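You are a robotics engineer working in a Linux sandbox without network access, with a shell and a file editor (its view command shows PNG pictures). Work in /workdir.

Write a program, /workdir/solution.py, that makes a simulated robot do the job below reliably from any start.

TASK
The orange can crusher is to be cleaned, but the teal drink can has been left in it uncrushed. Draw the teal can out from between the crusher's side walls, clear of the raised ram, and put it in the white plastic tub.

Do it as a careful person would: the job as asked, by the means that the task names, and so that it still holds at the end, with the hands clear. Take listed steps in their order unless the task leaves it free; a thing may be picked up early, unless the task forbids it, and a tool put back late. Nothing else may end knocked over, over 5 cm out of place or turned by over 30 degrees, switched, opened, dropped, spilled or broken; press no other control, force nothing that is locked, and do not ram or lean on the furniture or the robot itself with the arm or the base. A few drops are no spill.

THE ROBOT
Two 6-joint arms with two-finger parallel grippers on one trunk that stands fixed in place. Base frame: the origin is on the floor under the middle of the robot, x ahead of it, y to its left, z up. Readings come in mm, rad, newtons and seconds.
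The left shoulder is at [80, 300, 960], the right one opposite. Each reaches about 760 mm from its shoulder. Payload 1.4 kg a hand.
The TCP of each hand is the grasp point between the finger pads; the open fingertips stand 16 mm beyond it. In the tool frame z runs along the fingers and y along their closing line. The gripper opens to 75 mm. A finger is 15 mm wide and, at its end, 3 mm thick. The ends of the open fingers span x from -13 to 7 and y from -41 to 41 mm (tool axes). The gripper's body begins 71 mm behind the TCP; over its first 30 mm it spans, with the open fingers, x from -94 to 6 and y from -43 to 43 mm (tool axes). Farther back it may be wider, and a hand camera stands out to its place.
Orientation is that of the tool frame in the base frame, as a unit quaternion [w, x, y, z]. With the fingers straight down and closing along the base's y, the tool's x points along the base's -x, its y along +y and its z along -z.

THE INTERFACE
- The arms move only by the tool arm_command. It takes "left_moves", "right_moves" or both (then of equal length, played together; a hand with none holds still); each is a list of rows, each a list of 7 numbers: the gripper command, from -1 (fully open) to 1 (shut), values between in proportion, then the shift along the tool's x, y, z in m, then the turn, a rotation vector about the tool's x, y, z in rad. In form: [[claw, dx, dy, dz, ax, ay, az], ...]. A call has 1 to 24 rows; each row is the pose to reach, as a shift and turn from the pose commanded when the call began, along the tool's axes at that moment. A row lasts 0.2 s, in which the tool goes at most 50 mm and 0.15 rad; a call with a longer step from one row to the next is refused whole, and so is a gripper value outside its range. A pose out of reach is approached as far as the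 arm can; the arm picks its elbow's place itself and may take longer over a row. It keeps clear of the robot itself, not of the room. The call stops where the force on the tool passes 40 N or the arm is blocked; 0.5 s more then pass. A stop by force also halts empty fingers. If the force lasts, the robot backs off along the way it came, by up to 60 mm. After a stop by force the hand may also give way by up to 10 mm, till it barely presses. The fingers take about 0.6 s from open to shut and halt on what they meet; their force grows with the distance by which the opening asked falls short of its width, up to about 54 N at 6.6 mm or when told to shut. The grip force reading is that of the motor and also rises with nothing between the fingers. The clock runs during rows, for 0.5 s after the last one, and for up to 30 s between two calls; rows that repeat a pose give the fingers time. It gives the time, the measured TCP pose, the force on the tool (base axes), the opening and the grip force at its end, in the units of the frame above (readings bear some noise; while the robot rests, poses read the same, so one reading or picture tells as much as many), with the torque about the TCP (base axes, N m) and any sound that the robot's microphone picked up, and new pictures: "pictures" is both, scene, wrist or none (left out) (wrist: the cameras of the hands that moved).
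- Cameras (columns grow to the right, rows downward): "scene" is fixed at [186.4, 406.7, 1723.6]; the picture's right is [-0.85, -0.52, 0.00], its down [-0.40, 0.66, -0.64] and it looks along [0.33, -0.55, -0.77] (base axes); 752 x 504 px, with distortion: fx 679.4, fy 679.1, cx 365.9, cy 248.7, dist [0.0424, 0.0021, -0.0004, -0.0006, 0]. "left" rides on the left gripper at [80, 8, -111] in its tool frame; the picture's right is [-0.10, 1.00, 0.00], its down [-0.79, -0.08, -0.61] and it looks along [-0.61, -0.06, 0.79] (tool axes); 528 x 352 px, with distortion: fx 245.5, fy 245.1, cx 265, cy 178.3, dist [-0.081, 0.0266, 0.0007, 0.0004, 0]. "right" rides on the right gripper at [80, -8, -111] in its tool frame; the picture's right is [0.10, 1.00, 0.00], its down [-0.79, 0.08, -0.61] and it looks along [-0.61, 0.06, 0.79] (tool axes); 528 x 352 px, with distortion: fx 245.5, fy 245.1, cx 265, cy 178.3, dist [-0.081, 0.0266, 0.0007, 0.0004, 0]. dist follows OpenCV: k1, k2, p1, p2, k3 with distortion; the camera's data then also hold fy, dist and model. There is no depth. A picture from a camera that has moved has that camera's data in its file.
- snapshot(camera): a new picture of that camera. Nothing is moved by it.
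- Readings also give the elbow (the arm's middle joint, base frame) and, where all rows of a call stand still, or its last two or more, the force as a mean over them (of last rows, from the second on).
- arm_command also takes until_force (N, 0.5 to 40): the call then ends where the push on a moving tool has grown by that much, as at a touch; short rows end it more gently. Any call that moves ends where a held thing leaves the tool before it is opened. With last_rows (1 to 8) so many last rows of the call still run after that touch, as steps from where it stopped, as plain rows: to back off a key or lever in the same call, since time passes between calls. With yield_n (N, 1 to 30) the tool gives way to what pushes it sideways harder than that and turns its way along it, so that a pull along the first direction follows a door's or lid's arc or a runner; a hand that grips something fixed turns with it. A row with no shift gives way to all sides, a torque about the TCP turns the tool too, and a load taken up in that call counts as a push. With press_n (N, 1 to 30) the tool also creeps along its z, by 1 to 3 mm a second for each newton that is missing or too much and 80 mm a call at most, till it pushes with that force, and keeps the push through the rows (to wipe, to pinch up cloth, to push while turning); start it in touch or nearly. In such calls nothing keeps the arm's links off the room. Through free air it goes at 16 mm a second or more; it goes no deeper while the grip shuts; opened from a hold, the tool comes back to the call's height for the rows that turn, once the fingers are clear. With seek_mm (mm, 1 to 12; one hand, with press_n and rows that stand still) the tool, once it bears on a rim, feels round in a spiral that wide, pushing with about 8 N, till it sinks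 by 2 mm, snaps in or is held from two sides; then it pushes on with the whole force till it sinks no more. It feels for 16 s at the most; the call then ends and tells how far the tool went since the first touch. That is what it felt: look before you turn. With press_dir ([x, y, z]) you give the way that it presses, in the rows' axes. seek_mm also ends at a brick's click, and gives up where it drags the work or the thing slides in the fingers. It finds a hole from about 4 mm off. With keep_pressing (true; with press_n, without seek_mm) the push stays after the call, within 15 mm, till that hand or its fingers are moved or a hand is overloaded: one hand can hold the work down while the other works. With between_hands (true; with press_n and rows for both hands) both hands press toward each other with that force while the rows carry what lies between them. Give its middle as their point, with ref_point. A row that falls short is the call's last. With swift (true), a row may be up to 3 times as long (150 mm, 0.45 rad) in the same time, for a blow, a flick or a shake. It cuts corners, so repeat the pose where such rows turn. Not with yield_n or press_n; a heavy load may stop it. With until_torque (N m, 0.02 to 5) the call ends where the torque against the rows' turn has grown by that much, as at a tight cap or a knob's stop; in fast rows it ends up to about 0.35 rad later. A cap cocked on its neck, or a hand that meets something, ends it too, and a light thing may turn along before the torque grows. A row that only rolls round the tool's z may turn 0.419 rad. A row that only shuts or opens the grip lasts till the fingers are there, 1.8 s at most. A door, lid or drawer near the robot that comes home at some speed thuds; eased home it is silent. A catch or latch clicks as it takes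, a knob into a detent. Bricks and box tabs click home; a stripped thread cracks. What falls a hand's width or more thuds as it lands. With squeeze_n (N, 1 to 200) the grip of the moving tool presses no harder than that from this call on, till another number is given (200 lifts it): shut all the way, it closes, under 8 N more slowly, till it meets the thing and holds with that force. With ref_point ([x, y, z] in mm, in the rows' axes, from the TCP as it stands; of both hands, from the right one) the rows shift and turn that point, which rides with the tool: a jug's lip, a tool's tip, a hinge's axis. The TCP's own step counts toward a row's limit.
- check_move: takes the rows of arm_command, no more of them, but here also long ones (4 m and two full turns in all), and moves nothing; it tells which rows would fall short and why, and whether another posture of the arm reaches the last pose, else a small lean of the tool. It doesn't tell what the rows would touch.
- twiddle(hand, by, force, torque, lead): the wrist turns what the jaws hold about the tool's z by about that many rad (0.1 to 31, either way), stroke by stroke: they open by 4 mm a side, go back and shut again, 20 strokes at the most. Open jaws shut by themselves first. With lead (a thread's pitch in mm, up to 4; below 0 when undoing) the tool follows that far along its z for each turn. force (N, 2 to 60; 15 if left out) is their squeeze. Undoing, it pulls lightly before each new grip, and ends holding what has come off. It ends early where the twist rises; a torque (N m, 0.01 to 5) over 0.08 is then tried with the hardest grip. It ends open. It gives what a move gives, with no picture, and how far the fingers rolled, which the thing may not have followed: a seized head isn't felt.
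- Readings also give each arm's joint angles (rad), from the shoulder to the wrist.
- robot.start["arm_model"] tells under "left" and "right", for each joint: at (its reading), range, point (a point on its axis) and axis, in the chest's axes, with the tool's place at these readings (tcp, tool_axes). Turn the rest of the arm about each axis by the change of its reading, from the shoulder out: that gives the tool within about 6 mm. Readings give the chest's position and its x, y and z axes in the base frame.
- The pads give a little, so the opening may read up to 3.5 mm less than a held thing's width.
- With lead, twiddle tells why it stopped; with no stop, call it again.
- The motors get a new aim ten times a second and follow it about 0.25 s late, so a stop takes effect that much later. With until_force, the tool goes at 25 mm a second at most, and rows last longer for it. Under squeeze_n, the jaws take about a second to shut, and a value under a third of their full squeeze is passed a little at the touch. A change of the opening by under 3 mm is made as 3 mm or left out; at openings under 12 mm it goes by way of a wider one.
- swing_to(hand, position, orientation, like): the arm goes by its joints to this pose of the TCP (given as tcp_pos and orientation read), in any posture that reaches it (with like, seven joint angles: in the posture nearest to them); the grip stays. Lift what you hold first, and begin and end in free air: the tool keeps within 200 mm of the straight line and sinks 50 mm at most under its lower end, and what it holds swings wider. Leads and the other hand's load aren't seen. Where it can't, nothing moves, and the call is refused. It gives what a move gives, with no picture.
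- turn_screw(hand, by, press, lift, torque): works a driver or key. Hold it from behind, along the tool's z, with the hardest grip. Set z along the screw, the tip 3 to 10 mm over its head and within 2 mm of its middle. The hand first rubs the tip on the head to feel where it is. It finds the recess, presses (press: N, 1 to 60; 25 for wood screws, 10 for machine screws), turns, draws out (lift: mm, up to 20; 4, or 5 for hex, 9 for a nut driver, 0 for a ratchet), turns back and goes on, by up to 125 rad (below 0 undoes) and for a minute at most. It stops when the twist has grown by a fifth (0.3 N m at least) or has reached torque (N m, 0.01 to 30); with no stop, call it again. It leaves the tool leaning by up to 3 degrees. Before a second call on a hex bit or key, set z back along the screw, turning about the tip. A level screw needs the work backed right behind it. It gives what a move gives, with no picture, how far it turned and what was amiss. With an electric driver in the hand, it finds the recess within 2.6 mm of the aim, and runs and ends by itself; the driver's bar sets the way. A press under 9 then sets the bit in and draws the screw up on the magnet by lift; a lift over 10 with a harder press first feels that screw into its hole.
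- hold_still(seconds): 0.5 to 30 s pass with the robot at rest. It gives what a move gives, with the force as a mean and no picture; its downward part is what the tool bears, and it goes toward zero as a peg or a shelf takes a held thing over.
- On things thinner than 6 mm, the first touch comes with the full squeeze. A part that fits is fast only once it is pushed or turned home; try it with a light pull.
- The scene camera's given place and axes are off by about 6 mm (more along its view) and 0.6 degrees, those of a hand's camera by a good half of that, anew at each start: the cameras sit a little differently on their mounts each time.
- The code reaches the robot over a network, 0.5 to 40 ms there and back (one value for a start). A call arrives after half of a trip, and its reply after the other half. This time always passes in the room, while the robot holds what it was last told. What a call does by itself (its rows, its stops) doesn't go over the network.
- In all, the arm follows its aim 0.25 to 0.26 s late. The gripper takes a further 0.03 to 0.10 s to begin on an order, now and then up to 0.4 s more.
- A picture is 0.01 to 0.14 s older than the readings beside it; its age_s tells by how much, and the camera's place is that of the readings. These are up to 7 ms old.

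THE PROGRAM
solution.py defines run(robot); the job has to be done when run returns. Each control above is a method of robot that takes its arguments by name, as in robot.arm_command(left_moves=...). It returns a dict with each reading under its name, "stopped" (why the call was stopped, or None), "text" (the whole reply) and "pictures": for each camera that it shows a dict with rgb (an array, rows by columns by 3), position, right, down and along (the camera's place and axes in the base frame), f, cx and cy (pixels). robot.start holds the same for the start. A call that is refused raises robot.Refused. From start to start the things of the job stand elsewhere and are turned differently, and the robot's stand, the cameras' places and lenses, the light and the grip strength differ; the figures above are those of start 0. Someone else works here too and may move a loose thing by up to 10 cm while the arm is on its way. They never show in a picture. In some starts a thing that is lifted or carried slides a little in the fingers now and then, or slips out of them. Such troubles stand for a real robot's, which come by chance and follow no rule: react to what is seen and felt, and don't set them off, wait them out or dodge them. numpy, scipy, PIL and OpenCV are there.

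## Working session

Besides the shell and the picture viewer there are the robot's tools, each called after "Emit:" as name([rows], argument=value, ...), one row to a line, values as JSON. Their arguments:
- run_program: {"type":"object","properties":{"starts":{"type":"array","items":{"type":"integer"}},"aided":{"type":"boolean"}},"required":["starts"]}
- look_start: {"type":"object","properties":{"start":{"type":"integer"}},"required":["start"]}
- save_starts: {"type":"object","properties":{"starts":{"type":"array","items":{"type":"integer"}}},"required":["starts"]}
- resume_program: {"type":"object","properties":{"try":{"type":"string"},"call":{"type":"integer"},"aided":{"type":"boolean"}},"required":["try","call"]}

Start 0 reads:
time: 0.0
left_tcp_pos: [397.9, 300.6, 885.0]
left_orientation: [0.002, -0.001, 1.0, -0.004]
left_wrist_force: [-1.1, 0.8, 0.1]
left_moment: [0.0, 0.01, 0.0]
left_grip_width: 75.1
left_gripper_force: 0.1
left_joint angles: [-0.005, 0.466, 0.0, 1.627, 1.044, 1.562, -0.005]
left_elbow: [199.0, 301.3, 1196.0]
right_tcp_pos: [396.9, -297.6, 884.2]
right_orientation: [0.0, -0.004, 1.0, 0.004]
right_wrist_force: [-0.1, 0.4, -0.7]
right_moment: [0.01, -0.01, 0.02]
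right_grip_width: 75.1
right_gripper_force: 0.0
right_joint angles: [0.005, 0.468, 0.0, 1.628, 1.045, 1.564, -0.003]
right_elbow: [199.0, -299.0, 1196.0]
chest position: [0.0, 0.2, 960.1]
chest axes: [[1.0, 0.0, 0.0], [0.0, 1.0, 0.0], [0.0, 0.0, 1.0]]
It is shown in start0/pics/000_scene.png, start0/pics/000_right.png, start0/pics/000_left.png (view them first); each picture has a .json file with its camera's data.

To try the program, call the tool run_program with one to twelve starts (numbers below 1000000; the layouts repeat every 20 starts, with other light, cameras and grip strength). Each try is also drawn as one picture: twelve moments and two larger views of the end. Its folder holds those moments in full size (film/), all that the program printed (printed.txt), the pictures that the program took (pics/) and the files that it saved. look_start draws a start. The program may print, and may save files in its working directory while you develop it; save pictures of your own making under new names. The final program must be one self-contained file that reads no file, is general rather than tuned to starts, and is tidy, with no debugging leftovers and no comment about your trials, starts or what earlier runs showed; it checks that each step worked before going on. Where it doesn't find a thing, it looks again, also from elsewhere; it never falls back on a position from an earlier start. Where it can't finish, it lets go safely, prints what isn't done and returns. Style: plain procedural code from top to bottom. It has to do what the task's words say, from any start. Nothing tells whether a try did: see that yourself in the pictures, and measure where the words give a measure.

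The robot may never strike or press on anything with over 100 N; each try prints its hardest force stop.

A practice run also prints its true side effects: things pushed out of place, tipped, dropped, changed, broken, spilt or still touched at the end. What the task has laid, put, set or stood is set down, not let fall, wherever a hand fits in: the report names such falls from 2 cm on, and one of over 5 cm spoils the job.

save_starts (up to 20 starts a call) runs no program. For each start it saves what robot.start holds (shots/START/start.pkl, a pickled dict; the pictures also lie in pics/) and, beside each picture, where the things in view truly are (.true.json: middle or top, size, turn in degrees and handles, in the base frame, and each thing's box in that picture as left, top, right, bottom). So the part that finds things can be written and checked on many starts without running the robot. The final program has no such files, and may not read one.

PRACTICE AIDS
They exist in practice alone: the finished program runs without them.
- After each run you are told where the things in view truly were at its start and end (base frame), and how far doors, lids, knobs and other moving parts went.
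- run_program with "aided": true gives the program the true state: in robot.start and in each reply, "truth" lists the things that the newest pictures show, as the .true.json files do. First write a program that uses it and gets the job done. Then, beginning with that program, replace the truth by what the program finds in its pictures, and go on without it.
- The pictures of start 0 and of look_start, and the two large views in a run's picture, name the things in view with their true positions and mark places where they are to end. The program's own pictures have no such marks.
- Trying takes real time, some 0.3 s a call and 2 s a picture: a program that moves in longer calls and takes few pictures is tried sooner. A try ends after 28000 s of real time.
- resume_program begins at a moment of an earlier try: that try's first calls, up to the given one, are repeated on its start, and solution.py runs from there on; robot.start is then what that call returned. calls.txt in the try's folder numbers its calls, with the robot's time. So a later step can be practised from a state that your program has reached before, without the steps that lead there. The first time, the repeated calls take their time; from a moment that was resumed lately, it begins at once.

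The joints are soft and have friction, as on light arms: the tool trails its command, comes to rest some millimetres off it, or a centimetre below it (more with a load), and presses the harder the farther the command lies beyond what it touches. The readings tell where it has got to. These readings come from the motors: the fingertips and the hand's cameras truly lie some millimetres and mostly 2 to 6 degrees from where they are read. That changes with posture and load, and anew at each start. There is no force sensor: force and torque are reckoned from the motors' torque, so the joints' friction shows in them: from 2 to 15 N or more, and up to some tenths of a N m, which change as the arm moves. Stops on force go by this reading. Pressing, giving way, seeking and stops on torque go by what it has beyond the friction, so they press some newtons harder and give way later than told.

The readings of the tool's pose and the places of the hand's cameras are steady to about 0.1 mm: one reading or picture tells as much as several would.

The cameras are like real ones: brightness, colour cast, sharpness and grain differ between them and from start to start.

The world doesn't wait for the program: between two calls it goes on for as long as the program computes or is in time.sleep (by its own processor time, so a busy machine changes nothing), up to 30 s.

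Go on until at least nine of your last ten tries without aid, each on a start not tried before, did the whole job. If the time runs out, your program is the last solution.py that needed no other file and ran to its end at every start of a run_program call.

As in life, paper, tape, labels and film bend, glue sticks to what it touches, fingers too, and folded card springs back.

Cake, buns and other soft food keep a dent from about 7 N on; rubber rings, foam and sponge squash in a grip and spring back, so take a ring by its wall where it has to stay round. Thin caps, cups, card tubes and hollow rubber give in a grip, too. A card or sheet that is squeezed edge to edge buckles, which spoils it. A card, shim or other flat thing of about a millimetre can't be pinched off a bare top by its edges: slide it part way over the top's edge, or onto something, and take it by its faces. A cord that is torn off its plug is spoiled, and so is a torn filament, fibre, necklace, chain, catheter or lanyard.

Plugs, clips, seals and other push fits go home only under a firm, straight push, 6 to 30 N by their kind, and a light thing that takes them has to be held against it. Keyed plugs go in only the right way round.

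```bash
cd /workdir; ls -laR . | head -50; cat start0/pics/*.json; nproc; python3 -c "import cv2, numpy, scipy; print(cv2.__version__, numpy.__version__, scipy.__version__)"
```

```text
.:
total 16
drwxr-xr-x  4 agent agent 4096 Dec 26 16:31 .
drwxr-xr-x 22 root  root  4096 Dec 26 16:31 ..
drwxr-xr-x  2 agent agent 4096 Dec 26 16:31 pics
drwxr-xr-x  3 agent agent 4096 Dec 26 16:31 start0

./pics:
total 8
drwxr-xr-x 2 agent agent 4096 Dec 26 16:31 .
drwxr-xr-x 4 agent agent 4096 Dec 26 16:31 ..

./start0:
total 12
drwxr-xr-x 3 agent agent 4096 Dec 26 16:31 .
drwxr-xr-x 4 agent agent 4096 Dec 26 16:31 ..
drwxr-xr-x 2 agent agent 4096 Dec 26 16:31 pics

./start0/pics:
total 996
drwxr-xr-x 2 agent agent   4096 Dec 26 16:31 .
drwxr-xr-x 3 agent agent   4096 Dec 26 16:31 ..
-rw-r--r-- 1 agent agent    271 Jan  1  1970 000_left.json
-rw-r--r-- 1 agent agent 245434 Jan  1  1970 000_left.png
-rw-r--r-- 1 agent agent    271 Jan  1  1970 000_right.json
-rw-r--r-- 1 agent agent 256604 Jan  1  1970 000_right.png
-rw-r--r-- 1 agent agent    276 Jan  1  1970 000_scene.json
-rw-r--r-- 1 agent agent 491639 Jan  1  1970 000_scene.png
{"position": [317.2, 310.2, 995.6], "right": [0.0961, 0.9953, -0.009], "down": [0.784, -0.0701, 0.6168], "along": [0.6133, -0.0663, -0.787], "f": 245.5, "cx": 265.0, "cy": 178.3, "fy": 245.1, "dist": [-0.081, 0.0266, 0.0007, 0.0004, 0], "model": "radial", "age_s": 0.049}{"position": [316.7, -306.5, 994.6], "right": [-0.1068, 0.9942, 0.006], "down": [0.7855, 0.0807, 0.6136], "along": [0.6096, 0.0702, -0.7896], "f": 245.5, "cx": 265.0, "cy": 178.3, "fy": 245.1, "dist": [-0.081, 0.0266, 0.0007, 0.0004, 0], "model": "radial", "age_s": 0.05}{"position": [186.4, 406.7, 1723.6], "right": [-0.8545, -0.5195, 0.0], "down": [-0.3997, 0.6574, -0.6388], "along": [0.3319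, -0.5459, -0.7693], "f": 679.4, "cx": 365.9, "cy": 248.7, "fy": 679.1, "dist": [0.0424, 0.0021, -0.0004, -0.0006, 0], "model": "radial", "age_s": 0.038}2
4.12.0 2.3.5 1.16.1
```

View /workdir/start0/pics/000_scene.png

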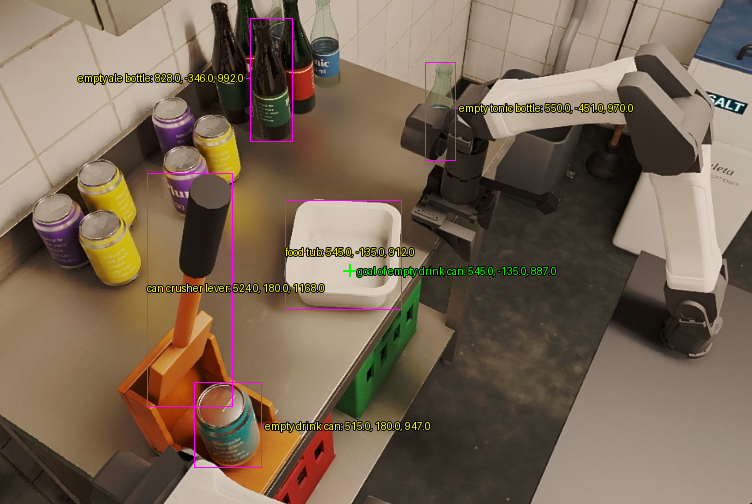

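View /workdir/start0/pics/000_right.png

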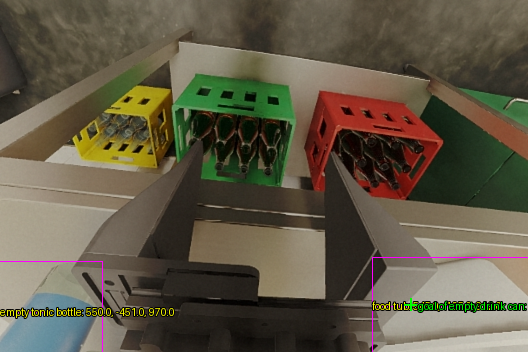

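View /workdir/start0/pics/000_left.png

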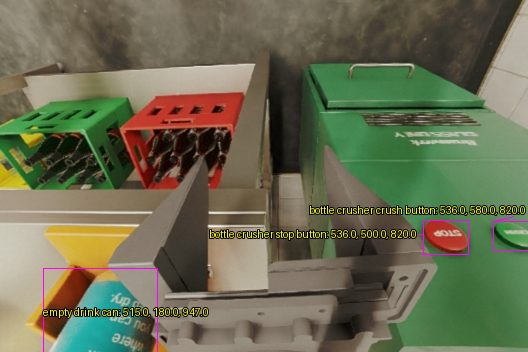

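Emit:
save_starts(starts=[0,1,2,3,4,5,6,7,8,9,10,11,12,13,14,15,16,17,18,19])

```text
shots/0: start.pkl, pics/000_scene.true.json, pics/000_right.true.json, pics/000_left.true.json
shots/1: start.pkl, pics/000_scene.true.json, pics/000_right.true.json, pics/000_left.true.json
shots/2: start.pkl, pics/000_scene.true.json, pics/000_right.true.json, pics/000_left.true.json
shots/3: start.pkl, pics/000_scene.true.json, pics/000_right.true.json, pics/000_left.true.json
shots/4: start.pkl, pics/000_scene.true.json, pics/000_right.true.json, pics/000_left.true.json
shots/5: start.pkl, pics/000_scene.true.json, pics/000_right.true.json, pics/000_left.true.json
shots/6: start.pkl, pics/000_scene.true.json, pics/000_right.true.json, pics/000_left.true.json
shots/7: start.pkl, pics/000_scene.true.json, pics/000_right.true.json, pics/000_left.true.json
shots/8: start.pkl, pics/000_scene.true.json, pics/000_right.true.json, pics/000_left.true.json
shots/9: start.pkl, pics/000_scene.true.json, pics/000_right.true.json, pics/000_left.true.json
shots/10: start.pkl, pics/000_scene.true.json, pics/000_right.true.json, pics/000_left.true.json
shots/11: start.pkl, pics/000_scene.true.json, pics/000_right.true.json, pics/000_left.true.json
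shots/12: start.pkl, pics/000_scene.true.json, pics/000_right.true.json, pics/000_left.true.json
shots/13: start.pkl, pics/000_scene.true.json, pics/000_right.true.json, pics/000_left.true.json
shots/14: start.pkl, pics/000_scene.true.json, pics/000_right.true.json, pics/000_left.true.json
shots/15: start.pkl, pics/000_scene.true.json, pics/000_right.true.json, pics/000_left.true.json
shots/16: start.pkl, pics/000_scene.true.json, pics/000_right.true.json, pics/000_left.true.json
shots/17: start.pkl, pics/000_scene.true.json, pics/000_right.true.json, pics/000_left.true.json
shots/18: start.pkl, pics/000_scene.true.json, pics/000_right.true.json, pics/000_left.true.json
shots/19: start.pkl, pics/000_scene.true.json, pics/000_right.true.json, pics/000_left.true.json
```

```bash
cd /workdir; ls shots/0/pics; cat shots/0/pics/000_scene.true.json; echo; python3 -c "
import pickle, numpy as np
s=pickle.load(open('shots/0/start.pkl','rb'))
for k,v in s.items():
    if k=='pictures':
        for c,p in v.items(): print(c,{a:(b if a!='rgb' else b.shape) for a,b in p.items()})
    else: print(k,':',v)
"
```

```text
000_left.json
000_left.png
000_left.true.json
000_right.json
000_right.png
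000_right.true.json
000_scene.json
000_scene.png
000_scene.true.json
{"time_s": 0.0, "things": [{"name": "empty drink can", "centre": [515.0, 180.0, 947.0], "size": [66.0, 66.0, 115.0], "yaw": 0.0, "tilt": 0, "foot_top_z": [890.0, 1005.0], "box": [194, 382, 261, 467]}, {"name": "food tub", "centre": [545.0, -135.0, 912.0], "size": [156.0, 142.0, 65.0], "yaw": -64.0, "tilt": 0, "foot_top_z": [880.0, 945.0], "box": [285, 200, 401, 309]}, {"name": "empty tonic bottle", "centre": [550.0, -451.0, 970.0], "size": [54.0, 54.0, 180.0], "yaw": 118.0, "tilt": 0, "foot_top_z": [880.0, 1060.0], "box": [425, 62, 455, 160]}, {"name": "bottle crusher stop button", "centre": [536.0, 500.0, 820.0], "handles": [[532.0, 500.0, 820.0]], "moves": "slides", "axis": [1.0, 0.0, 0.0], "now": -0.0, "shut_open": [0.0, 4.0]}, {"name": "bottle crusher crush button", "centre": [536.0, 580.0, 820.0], "handles": [[532.0, 580.0, 820.0]], "moves": "slides", "axis": [1.0, 0.0, 0.0], "now": -0.0, "shut_open": [0.0, 4.0]}, {"name": "can crusher lever", "centre": [524.0, 180.0, 1168.0], "handles": [[462.0, 180.0, 1341.0]], "moves": "turns", "axis": [0.0, -1.0, 0.0], "pivot": [580.0, 180.0, 1017.0], "now": -0.0, "shut_open": [0.0, 95.0], "box": [147, 173, 232, 406]}, {"name": "empty ale bottle", "centre": [828.0, -346.0, 992.0], "size": [60.0, 60.0, 225.0], "yaw": -28.0, "tilt": 0, "foot_top_z": [880.0, 1105.0], "box": [250, 18, 292, 141]}]}
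stopped : None
text : time: 0.0
left_tcp_pos: [397.9, 300.6, 885.0]
left_orientation: [0.002, -0.001, 1.0, -0.004]
left_wrist_force: [-1.1, 0.8, 0.1]
left_moment: [0.0, 0.01, 0.0]
left_grip_width: 75.1
left_gripper_force: 0.1
left_joint angles: [-0.005, 0.466, 0.0, 1.627, 1.044, 1.562, -0.005]
left_elbow: [199.0, 301.3, 1196.0]
right_tcp_pos: [396.9, -297.6, 884.2]
right_orientation: [0.0, -0.004, 1.0, 0.004]
right_wrist_force: [-0.1, 0.4, -0.7]
right_moment: [0.01, -0.01, 0.02]
right_grip_width: 75.1
right_gripper_force: 0.0
right_joint angles: [0.005, 0.468, 0.0, 1.628, 1.045, 1.564, -0.003]
right_elbow: [199.0, -299.0, 1196.0]
chest position: [0.0, 0.2, 960.1]
chest axes: [[1.0, 0.0, 0.0], [0.0, 1.0, 0.0], [0.0, 0.0, 1.0]]
time : 0.0
left_tcp_pos : [397.9, 300.6, 885.0]
left_orientation : [0.002, -0.001, 1.0, -0.004]
left_wrist_force : [-1.1, 0.8, 0.1]
left_moment : [0.0, 0.01, 0.0]
left_grip_width : 75.1
left_gripper_force : 0.1
left_joint angles : [-0.005, 0.466, 0.0, 1.627, 1.044, 1.562, -0.005]
left_elbow : [199.0, 301.3, 1196.0]
right_tcp_pos : [396.9, -297.6, 884.2]
right_orientation : [0.0, -0.004, 1.0, 0.004]
right_wrist_force : [-0.1, 0.4, -0.7]
right_moment : [0.01, -0.01, 0.02]
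right_grip_width : 75.1
right_gripper_force : 0.0
right_joint angles : [0.005, 0.468, 0.0, 1.628, 1.045, 1.564, -0.003]
right_elbow : [199.0, -299.0, 1196.0]
chest position : [0.0, 0.2, 960.1]
chest axes : [[1.0, 0.0, 0.0], [0.0, 1.0, 0.0], [0.0, 0.0, 1.0]]
scene {'position': array([ 186.4,  406.7, 1723.6]), 'right': array([-0.8545, -0.5195,  0.    ]), 'down': array([-0.3997,  0.6574, -0.6388]), 'along': array([ 0.3319, -0.5459, -0.7693]), 'f': 679.4, 'cx': 365.9, 'cy': 248.7, 'fy': 679.1, 'dist': array([ 0.0424,  0.0021, -0.0004, -0.0006,  0.    ]), 'model': 'radial', 'age_s': 0.038, 'rgb': (504, 752, 3)}
right {'position': array([ 316.7, -306.5,  994.6]), 'right': array([-0.1068,  0.9942,  0.006 ]), 'down': array([0.7855, 0.0807, 0.6136]), 'along': array([ 0.6096,  0.0702, -0.7896]), 'f': 245.5, 'cx': 265.0, 'cy': 178.3, 'fy': 245.1, 'dist': array([-0.081 ,  0.0266,  0.0007,  0.0004,  0.    ]), 'model': 'radial', 'age_s': 0.05, 'rgb': (352, 528, 3)}
left {'position': array([317.2, 310.2, 995.6]), 'right': array([ 0.0961,  0.9953, -0.009 ]), 'down': array([ 0.784 , -0.0701,  0.6168]), 'along': array([ 0.6133, -0.0663, -0.787 ]), 'f': 245.5, 'cx': 265.0, 'cy': 178.3, 'fy': 245.1, 'dist': array([-0.081 ,  0.0266,  0.0007,  0.0004,  0.    ]), 'model': 'radial', 'age_s': 0.049, 'rgb': (352, 528, 3)}
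arm_model : {'left': {'at': [-0.00541, 0.4667, 0.0, 1.62734, 1.04371, 1.56172, -0.00436], 'range': [[-2.58309, 3.01942], [-1.53589, 2.05949], [0.0, 0.0], [0.03491, 3.05433], [-1.53589, 1.53589], [0.03491, 3.10669], [-2.05949, 2.05949]], 'point': [[60.0, 300.0, -40.9], [80.0, 300.1, 0.0], [80.0, 300.1, 0.0], [198.8, 300.7, 235.8], [441.0, 302.0, 165.3], [480.8, 302.2, 91.5], [441.4, 301.7, 56.0]], 'axis': [[0.0, 0.0, -1.0], [-0.0053, 1.0, 0.0], [0.0, 0.0, 0.0], [-0.0053, 1.0, 0.0], [-0.0053, 1.0, 0.0], [1.0, 0.0053, 0.0038], [-0.0039, 0.0091, 1.0]], 'slides': [False, False, False, False, False, False, False], 'tcp': [397.9, 300.5, -75.1], 'tool_axes': [[-1.0, -0.0009, -0.0039], [-0.0009, 1.0, -0.0091], [0.0039, -0.0091, -1.0]]}, 'right': {'at': [0.00436, 0.46775, 0.0, 1.62926, 1.04475, 1.56416, -0.00436], 'range': [[-2.58309, 3.01942], [-1.53589, 2.05949], [0.0, 0.0], [0.03491, 3.05433], [-1.53589, 1.53589], [0.03491, 3.10669], [-2.05949, 2.05949]], 'point': [[60.0, -300.0, -40.9], [80.0, -299.9, 0.0], [80.0, -299.9, 0.0], [199.0, -299.4, 235.6], [441.0, -298.3, 164.5], [480.5, -298.1, 90.5], [441.0, -298.1, 55.2]], 'axis': [[0.0, 0.0, 1.0], [-0.0044, 1.0, 0.0], [0.0, 0.0, 0.0], [-0.0044, 1.0, 0.0], [-0.0044, 1.0, 0.0], [-1.0, -0.0044, 0.0001], [-0.0001, 0.0066, -1.0]], 'slides': [False, False, False, False, False, False, False], 'tcp': [397.0, -297.6, -75.8], 'tool_axes': [[-1.0, -0.0087, 0.0001], [-0.0087, 0.9999, 0.0066], [-0.0001, 0.0066, -1.0]]}}
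```

```bash
cd /workdir; mkdir -p dev; python3 -c "
import pickle, numpy as np
from PIL import Image
for g in range(5):
    ims=[pickle.load(open(f'shots/{i}/start.pkl','rb'))['pictures']['scene']['rgb'] for i in range(4*g,4*g+4)]
    print([i.shape for i in ims])
    Image.fromarray(np.vstack([np.hstack(ims[:2]),np.hstack(ims[2:])])).save(f'dev/m{g}.png')
"
```

```text
[(504, 752, 3), (504, 752, 3), (504, 752, 3), (504, 752, 3)]
[(504, 752, 3), (504, 752, 3), (504, 752, 3), (504, 752, 3)]
[(504, 752, 3), (504, 752, 3), (504, 752, 3), (504, 752, 3)]
[(504, 752, 3), (504, 752, 3), (504, 752, 3), (504, 752, 3)]
[(504, 752, 3), (504, 752, 3), (504, 752, 3), (504, 752, 3)]
```

View /workdir/dev/m0.png

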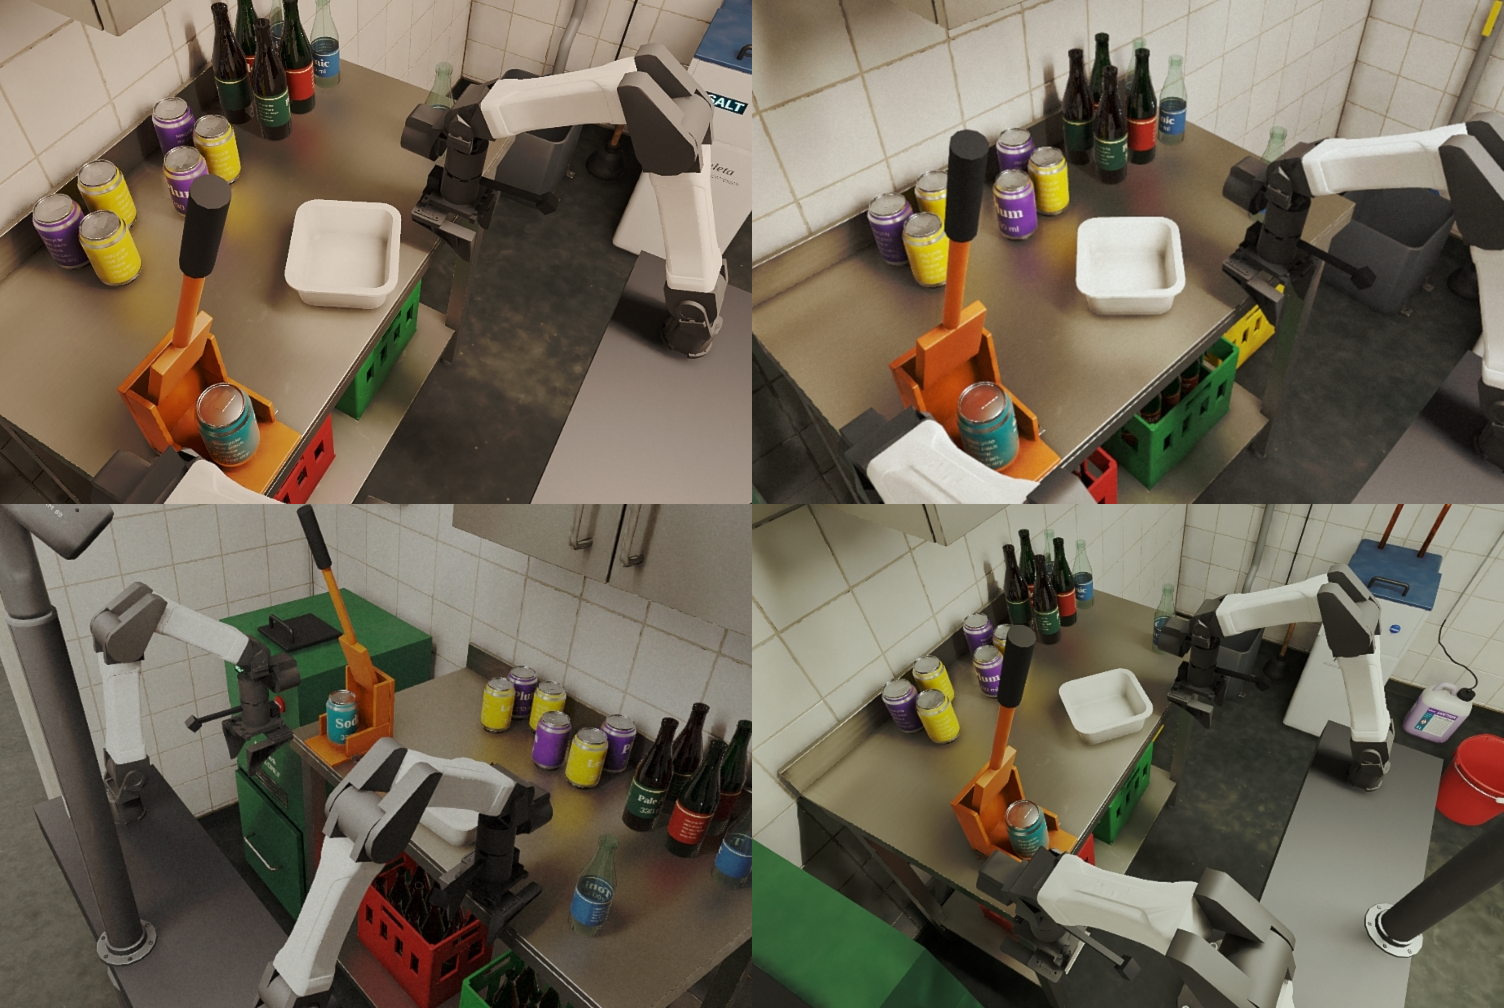

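View /workdir/dev/m1.png

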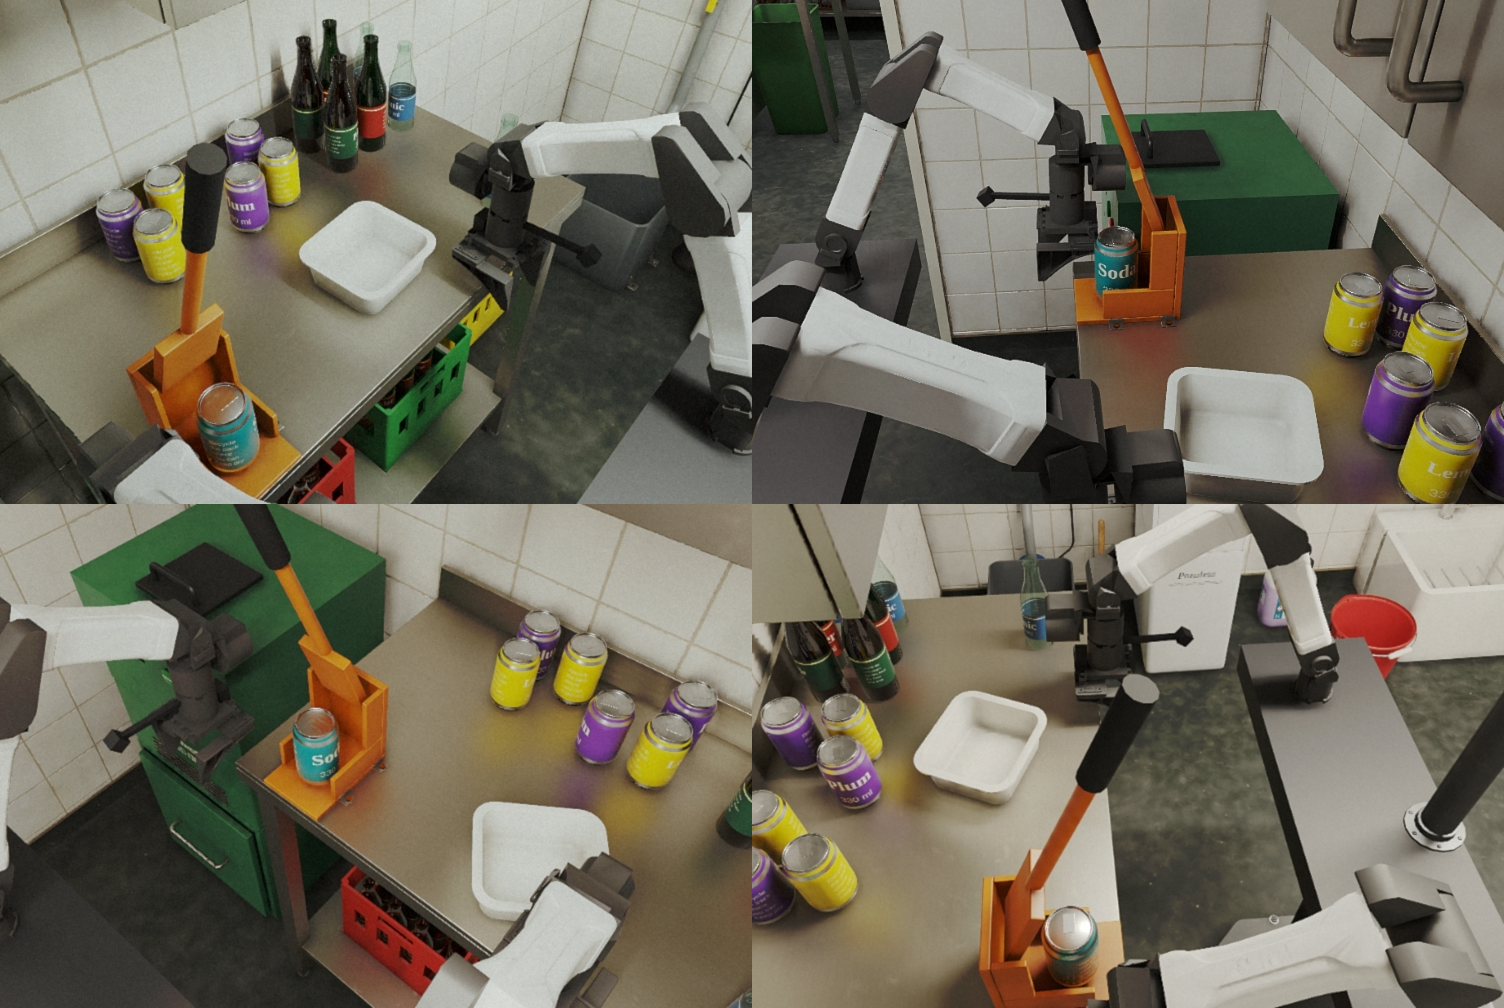

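```bash
cd /workdir; python3 -c "
import pickle, numpy as np, json
for i in range(20):
    s=pickle.load(open(f'shots/{i}/start.pkl','rb'))
    T={}
    for c in ['scene','left','right']:
        for t in json.load(open(f'shots/{i}/pics/000_{c}.true.json'))['things']: T.setdefault(t['name'],t)
    p=s['pictures']['scene']
    print(i,'cam',p['position'],p['along'],p['f'],'L',s['left_tcp_pos'],'R',s['right_tcp_pos'],s['chest position'])
    for n,t in T.items():
        if 'button' in n: continue
        print('    ',n,t['centre'],t.get('size'),t.get('yaw'),t.get('foot_top_z'),t.get('handles'),t.get('axis'),t.get('pivot'))
"
```

```text
0 cam [ 186.4  406.7 1723.6] [ 0.3319 -0.5459 -0.7693] 679.4 L [397.9, 300.6, 885.0] R [396.9, -297.6, 884.2] [0.0, 0.2, 960.1]
     empty drink can [515.0, 180.0, 947.0] [66.0, 66.0, 115.0] 0.0 [890.0, 1005.0] None None None
     food tub [545.0, -135.0, 912.0] [156.0, 142.0, 65.0] -64.0 [880.0, 945.0] None None None
     empty tonic bottle [550.0, -451.0, 970.0] [54.0, 54.0, 180.0] 118.0 [880.0, 1060.0] None None None
     can crusher lever [524.0, 180.0, 1168.0] None None None [[462.0, 180.0, 1341.0]] [0.0, -1.0, 0.0] [580.0, 180.0, 1017.0]
     empty ale bottle [828.0, -346.0, 992.0] [60.0, 60.0, 225.0] -28.0 [880.0, 1105.0] None None None
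1 cam [  80.9  390.  1668. ] [ 0.5107 -0.5185 -0.6858] 679.4 L [398.4, 300.8, 885.4] R [393.8, -298.8, 884.5] [-0.0, 0.0, 960.0]
     empty drink can [515.0, 180.0, 947.0] [66.0, 66.0, 115.0] 0.0 [890.0, 1005.0] None None None
     food tub [606.0, -163.0, 912.0] [156.0, 142.0, 65.0] 135.0 [880.0, 945.0] None None None
     empty tonic bottle [550.0, -451.0, 970.0] [54.0, 54.0, 180.0] 118.0 [880.0, 1060.0] None None None
     can crusher lever [524.0, 180.0, 1168.0] None None None [[462.0, 180.0, 1341.0]] [0.0, -1.0, 0.0] [580.0, 180.0, 1017.0]
     empty ale bottle [828.0, -346.0, 992.0] [60.0, 60.0, 225.0] -28.0 [880.0, 1105.0] None None None
2 cam [-165.5 -778.  1717.7] [ 0.4739  0.6639 -0.5785] 679.4 L [306.1, 298.7, 885.5] R [397.7, -298.9, 884.5] [0.0, -0.2, 959.8]
     empty drink can [515.0, 230.0, 947.0] [66.0, 66.0, 115.0] 0.0 [890.0, 1005.0] None None None
     food tub [564.0, -95.0, 912.0] [156.0, 142.0, 65.0] -175.0 [880.0, 945.0] None None None
     empty tonic bottle [550.0, -401.0, 970.0] [54.0, 54.0, 180.0] 118.0 [880.0, 1060.0] None None None
     can crusher lever [524.0, 230.0, 1168.0] None None None [[462.0, 230.0, 1341.0]] [0.0, -1.0, 0.0] [580.0, 230.0, 1017.0]
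     empty ale bottle [828.0, -296.0, 992.0] [60.0, 60.0, 225.0] -28.0 [880.0, 1105.0] None None None
     empty cider bottle [832.0, -381.0, 992.0] [60.0, 60.0, 225.0] 83.0 [880.0, 1105.0] None None None
3 cam [ 232.3  466.7 1692.4] [ 0.2931 -0.543  -0.7869] 479.1 L [394.3, 299.4, 893.0] R [398.1, -300.7, 884.4] [0.1, 0.1, 959.9]
     empty drink can [565.0, 180.0, 947.0] [66.0, 66.0, 115.0] 0.0 [890.0, 1005.0] None None None
     food tub [607.0, -167.0, 912.0] [156.0, 142.0, 65.0] 50.0 [880.0, 945.0] None None None
     empty tonic bottle [600.0, -451.0, 970.0] [54.0, 54.0, 180.0] 118.0 [880.0, 1060.0] None None None
     can crusher lever [574.0, 180.0, 1168.0] None None None [[512.0, 180.0, 1341.0]] [0.0, -1.0, 0.0] [630.0, 180.0, 1017.0]
4 cam [ 108.8  395.3 1688.1] [ 0.467  -0.5261 -0.7107] 676.8 L [396.9, 300.6, 885.5] R [399.1, -299.5, 884.4] [-0.1, 0.1, 960.1]
     empty drink can [515.0, 180.0, 947.0] [66.0, 66.0, 115.0] 0.0 [890.0, 1005.0] None None None
     food tub [600.0, -167.0, 912.0] [156.0, 142.0, 65.0] 93.0 [880.0, 945.0] None None None
     empty tonic bottle [550.0, -451.0, 970.0] [54.0, 54.0, 180.0] 118.0 [880.0, 1060.0] None None None
     can crusher lever [524.0, 180.0, 1168.0] None None None [[462.0, 180.0, 1341.0]] [0.0, -1.0, 0.0] [580.0, 180.0, 1017.0]
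     empty ale bottle [828.0, -346.0, 992.0] [60.0, 60.0, 225.0] -28.0 [880.0, 1105.0] None None None
5 cam [ 430.7 -667.4 1544.7] [ 0.0743  0.8302 -0.5526] 679.4 L [397.9, 299.6, 885.0] R [396.1, -300.0, 884.1] [0.1, 0.1, 960.0]
     empty drink can [515.0, 180.0, 947.0] [66.0, 66.0, 115.0] 0.0 [890.0, 1005.0] None None None
     food tub [631.0, -138.0, 912.0] [156.0, 142.0, 65.0] -13.0 [880.0, 945.0] None None None
     empty tonic bottle [550.0, -451.0, 970.0] [54.0, 54.0, 180.0] 118.0 [880.0, 1060.0] None None None
     can crusher lever [524.0, 180.0, 1168.0] None None None [[462.0, 180.0, 1341.0]] [0.0, -1.0, 0.0] [580.0, 180.0, 1017.0]
     bottle crusher lid [671.0, 620.0, 940.0] None None None [[620.0, 620.0, 980.0]] [0.0, 1.0, 0.0] [760.0, 620.0, 944.0]
     empty ale bottle [828.0, -346.0, 992.0] [60.0, 60.0, 225.0] -28.0 [880.0, 1105.0] None None None
6 cam [  78.7 -330.4 1721.9] [ 0.4789  0.3995 -0.7816] 679.4 L [397.7, 300.5, 885.4] R [396.5, -300.4, 885.1] [-0.0, 0.0, 960.1]
     empty drink can [515.0, 130.0, 947.0] [66.0, 66.0, 115.0] 0.0 [890.0, 1005.0] None None None
     food tub [570.0, -214.0, 912.0] [156.0, 142.0, 65.0] 124.0 [880.0, 945.0] None None None
     empty tonic bottle [550.0, -501.0, 970.0] [54.0, 54.0, 180.0] 118.0 [880.0, 1060.0] None None None
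     can crusher lever [524.0, 130.0, 1168.0] None None None [[462.0, 130.0, 1341.0]] [0.0, -1.0, 0.0] [580.0, 130.0, 1017.0]
     bottle crusher lid [671.0, 570.0, 940.0] None None None [[620.0, 570.0, 980.0]] [0.0, 1.0, 0.0] [760.0, 570.0, 944.0]
     empty ale bottle [828.0, -396.0, 992.0] [60.0, 60.0, 225.0] -28.0 [880.0, 1105.0] None None None
7 cam [ 486.1  501.1 1726. ] [-0.049  -0.619  -0.7838] 651.8 L [398.8, 300.9, 884.9] R [397.0, -297.3, 884.1] [-0.1, 0.1, 959.9]
     empty drink can [515.0, 180.0, 947.0] [66.0, 66.0, 115.0] 0.0 [890.0, 1005.0] None None None
     food tub [638.0, -165.0, 912.0] [156.0, 142.0, 65.0] 66.0 [880.0, 945.0] None None None
     empty tonic bottle [550.0, -451.0, 970.0] [54.0, 54.0, 180.0] 118.0 [880.0, 1060.0] None None None
     can crusher lever [524.0, 180.0, 1168.0] None None None [[462.0, 180.0, 1341.0]] [0.0, -1.0, 0.0] [580.0, 180.0, 1017.0]
     empty ale bottle [828.0, -346.0, 992.0] [60.0, 60.0, 225.0] -28.0 [880.0, 1105.0] None None None
8 cam [ 481.8 -606.5 1632. ] [ 0.0358  0.7465 -0.6644] 664.7 L [396.9, 298.1, 886.9] R [398.7, -300.6, 885.9] [0.0, -0.0, 959.9]
     empty drink can [565.0, 230.0, 947.0] [66.0, 66.0, 115.0] 0.0 [890.0, 1005.0] None None None
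     food tub [633.0, -114.0, 912.0] [156.0, 142.0, 65.0] 180.0 [880.0, 945.0] None None None
     empty tonic bottle [600.0, -401.0, 970.0] [54.0, 54.0, 180.0] 118.0 [880.0, 1060.0] None None None
     can crusher lever [574.0, 230.0, 1168.0] None None None [[512.0, 230.0, 1341.0]] [0.0, -1.0, 0.0] [630.0, 230.0, 1017.0]
9 cam [ 615.   587.6 1613.8] [-0.2466 -0.702  -0.6681] 677.7 L [398.4, 297.3, 885.6] R [394.3, -302.1, 884.6] [-0.0, -0.0, 960.1]
     empty drink can [515.0, 180.0, 947.0] [66.0, 66.0, 115.0] 0.0 [890.0, 1005.0] None None None
     food tub [559.0, -142.0, 912.0] [156.0, 142.0, 65.0] -134.0 [880.0, 945.0] None None None
     empty tonic bottle [550.0, -451.0, 970.0] [54.0, 54.0, 180.0] 118.0 [880.0, 1060.0] None None None
     can crusher lever [524.0, 180.0, 1168.0] None None None [[462.0, 180.0, 1341.0]] [0.0, -1.0, 0.0] [580.0, 180.0, 1017.0]
     empty ale bottle [828.0, -346.0, 992.0] [60.0, 60.0, 225.0] -28.0 [880.0, 1105.0] None None None
10 cam [ 337.1 -649.4 1547.4] [ 0.1318  0.7441 -0.6549] 512.3 L [397.3, 298.7, 885.7] R [398.9, -300.8, 884.5] [-0.0, -0.0, 959.9]
     empty drink can [515.0, 180.0, 947.0] [66.0, 66.0, 115.0] 0.0 [890.0, 1005.0] None None None
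     food tub [573.0, -151.0, 912.0] [156.0, 142.0, 65.0] -58.0 [880.0, 945.0] None None None
     empty tonic bottle [550.0, -451.0, 970.0] [54.0, 54.0, 180.0] 118.0 [880.0, 1060.0] None None None
     can crusher lever [524.0, 180.0, 1168.0] None None None [[462.0, 180.0, 1341.0]] [0.0, -1.0, 0.0] [580.0, 180.0, 1017.0]
     bottle crusher lid [671.0, 620.0, 940.0] None None None [[620.0, 620.0, 980.0]] [0.0, 1.0, 0.0] [760.0, 620.0, 944.0]
     empty ale bottle [828.0, -346.0, 992.0] [60.0, 60.0, 225.0] -28.0 [880.0, 1105.0] None None None
11 cam [ 383.8  473.1 1745.3] [ 0.1695 -0.5967 -0.7843] 679.3 L [398.1, 300.2, 885.2] R [397.2, -302.6, 884.3] [0.0, 0.0, 960.0]
     empty drink can [565.0, 180.0, 947.0] [66.0, 66.0, 115.0] 0.0 [890.0, 1005.0] None None None
     food tub [675.0, -133.0, 912.0] [156.0, 142.0, 65.0] -129.0 [880.0, 945.0] None None None
     empty tonic bottle [600.0, -451.0, 970.0] [54.0, 54.0, 180.0] 118.0 [880.0, 1060.0] None None None
     can crusher lever [574.0, 180.0, 1168.0] None None None [[512.0, 180.0, 1341.0]] [0.0, -1.0, 0.0] [630.0, 180.0, 1017.0]
12 cam [ 135.4 -352.2 1728.1] [ 0.3821  0.4894 -0.7839] 679.4 L [393.7, 299.1, 888.1] R [397.1, -297.6, 882.1] [-0.1, -0.1, 960.0]
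     empty drink can [515.0, 180.0, 947.0] [66.0, 66.0, 115.0] 0.0 [890.0, 1005.0] None None None
     food tub [546.0, -130.0, 912.0] [156.0, 142.0, 65.0] 148.0 [880.0, 945.0] None None None
     empty tonic bottle [550.0, -451.0, 970.0] [54.0, 54.0, 180.0] 118.0 [880.0, 1060.0] None None None
     can crusher lever [524.0, 180.0, 1168.0] None None None [[462.0, 180.0, 1341.0]] [0.0, -1.0, 0.0] [580.0, 180.0, 1017.0]
     bottle crusher lid [671.0, 620.0, 940.0] None None None [[620.0, 620.0, 980.0]] [0.0, 1.0, 0.0] [760.0, 620.0, 944.0]
     empty ale bottle [828.0, -346.0, 992.0] [60.0, 60.0, 225.0] -28.0 [880.0, 1105.0] None None None
13 cam [ 146.4  387.  1750.7] [ 0.4203 -0.4518 -0.7869] 670.4 L [307.4, 300.2, 885.3] R [398.3, -301.3, 884.5] [0.0, 0.0, 959.9]
     empty drink can [515.0, 230.0, 947.0] [66.0, 66.0, 115.0] 0.0 [890.0, 1005.0] None None None
     food tub [623.0, -84.0, 912.0] [156.0, 142.0, 65.0] -49.0 [880.0, 945.0] None None None
     empty tonic bottle [550.0, -401.0, 970.0] [54.0, 54.0, 180.0] 118.0 [880.0, 1060.0] None None None
     can crusher lever [524.0, 230.0, 1168.0] None None None [[462.0, 230.0, 1341.0]] [0.0, -1.0, 0.0] [580.0, 230.0, 1017.0]
     empty ale bottle [828.0, -296.0, 992.0] [60.0, 60.0, 225.0] -28.0 [880.0, 1105.0] None None None
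     empty cider bottle [832.0, -381.0, 992.0] [60.0, 60.0, 225.0] 83.0 [880.0, 1105.0] None None None
14 cam [ 706.  -970.6 1704.4] [-0.1741  0.8258 -0.5364] 679.4 L [397.7, 300.5, 885.3] R [397.0, -300.4, 884.6] [0.0, -0.2, 960.3]
     empty drink can [565.0, 230.0, 947.0] [66.0, 66.0, 115.0] 0.0 [890.0, 1005.0] None None None
     food tub [617.0, -120.0, 912.0] [156.0, 142.0, 65.0] -6.0 [880.0, 945.0] None None None
     empty tonic bottle [600.0, -401.0, 970.0] [54.0, 54.0, 180.0] 118.0 [880.0, 1060.0] None None None
     can crusher lever [574.0, 230.0, 1168.0] None None None [[512.0, 230.0, 1341.0]] [0.0, -1.0, 0.0] [630.0, 230.0, 1017.0]
15 cam [ 602.4  507.6 1710. ] [-0.1975 -0.5976 -0.7771] 679.4 L [400.2, 301.0, 885.9] R [398.5, -297.6, 884.2] [-0.0, -0.1, 960.1]
     empty drink can [515.0, 180.0, 947.0] [66.0, 66.0, 115.0] 0.0 [890.0, 1005.0] None None None
     food tub [628.0, -142.0, 912.0] [156.0, 142.0, 65.0] 165.0 [880.0, 945.0] None None None
     empty tonic bottle [550.0, -451.0, 970.0] [54.0, 54.0, 180.0] 118.0 [880.0, 1060.0] None None None
     can crusher lever [524.0, 180.0, 1168.0] None None None [[462.0, 180.0, 1341.0]] [0.0, -1.0, 0.0] [580.0, 180.0, 1017.0]
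     empty ale bottle [828.0, -346.0, 992.0] [60.0, 60.0, 225.0] -28.0 [880.0, 1105.0] None None None
16 cam [ 272.2 -674.2 1484.7] [ 0.2419  0.7667 -0.5947] 532.6 L [394.7, 302.5, 890.9] R [395.2, -300.5, 884.3] [0.1, 0.1, 960.1]
     empty drink can [515.0, 130.0, 947.0] [66.0, 66.0, 115.0] 0.0 [890.0, 1005.0] None None None
     food tub [604.0, -211.0, 912.0] [156.0, 142.0, 65.0] 20.0 [880.0, 945.0] None None None
     empty tonic bottle [550.0, -501.0, 970.0] [54.0, 54.0, 180.0] 118.0 [880.0, 1060.0] None None None
     can crusher lever [524.0, 130.0, 1168.0] None None None [[462.0, 130.0, 1341.0]] [0.0, -1.0, 0.0] [580.0, 130.0, 1017.0]
     bottle crusher lid [671.0, 570.0, 940.0] None None None [[620.0, 570.0, 980.0]] [0.0, 1.0, 0.0] [760.0, 570.0, 944.0]
17 cam [ 221.2 -444.  1712.6] [ 0.2447  0.5151 -0.8214] 516.0 L [394.1, 298.9, 886.2] R [396.8, -300.9, 884.4] [-0.0, -0.0, 959.8]
     empty drink can [515.0, 180.0, 947.0] [66.0, 66.0, 115.0] 0.0 [890.0, 1005.0] None None None
     food tub [552.0, -160.0, 912.0] [156.0, 142.0, 65.0] -33.0 [880.0, 945.0] None None None
     empty tonic bottle [550.0, -451.0, 970.0] [54.0, 54.0, 180.0] 118.0 [880.0, 1060.0] None None None
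     can crusher lever [524.0, 180.0, 1168.0] None None None [[462.0, 180.0, 1341.0]] [0.0, -1.0, 0.0] [580.0, 180.0, 1017.0]
     bottle crusher lid [671.0, 620.0, 940.0] None None None [[620.0, 620.0, 980.0]] [0.0, 1.0, 0.0] [760.0, 620.0, 944.0]
     empty ale bottle [828.0, -346.0, 992.0] [60.0, 60.0, 225.0] -28.0 [880.0, 1105.0] None None None
18 cam [ 117.6 -494.3 1654.6] [ 0.3609  0.5773 -0.7325] 524.9 L [306.8, 299.3, 885.5] R [398.6, -298.3, 884.6] [-0.1, 0.0, 960.0]
     empty drink can [515.0, 230.0, 947.0] [66.0, 66.0, 115.0] 0.0 [890.0, 1005.0] None None None
     food tub [603.0, -114.0, 912.0] [156.0, 142.0, 65.0] -70.0 [880.0, 945.0] None None None
     empty tonic bottle [550.0, -401.0, 970.0] [54.0, 54.0, 180.0] 118.0 [880.0, 1060.0] None None None
     can crusher lever [524.0, 230.0, 1168.0] None None None [[462.0, 230.0, 1341.0]] [0.0, -1.0, 0.0] [580.0, 230.0, 1017.0]
     empty ale bottle [828.0, -296.0, 992.0] [60.0, 60.0, 225.0] -28.0 [880.0, 1105.0] None None None
     empty cider bottle [832.0, -381.0, 992.0] [60.0, 60.0, 225.0] 83.0 [880.0, 1105.0] None None None
19 cam [ 663.8  533.9 1682.3] [-0.2893 -0.6463 -0.7061] 679.4 L [393.9, 297.4, 890.8] R [306.1, -301.9, 884.6] [-0.1, 0.1, 960.1]
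     empty drink can [515.0, 130.0, 947.0] [66.0, 66.0, 115.0] 0.0 [890.0, 1005.0] None None None
     food tub [570.0, -210.0, 912.0] [156.0, 142.0, 65.0] -56.0 [880.0, 945.0] None None None
     empty tonic bottle [550.0, -501.0, 970.0] [54.0, 54.0, 180.0] 118.0 [880.0, 1060.0] None None None
     can crusher lever [524.0, 130.0, 1168.0] None None None [[462.0, 130.0, 1341.0]] [0.0, -1.0, 0.0] [580.0, 130.0, 1017.0]
     bottle crusher lid [671.0, 570.0, 940.0] None None None [[620.0, 570.0, 980.0]] [0.0, 1.0, 0.0] [760.0, 570.0, 944.0]
```

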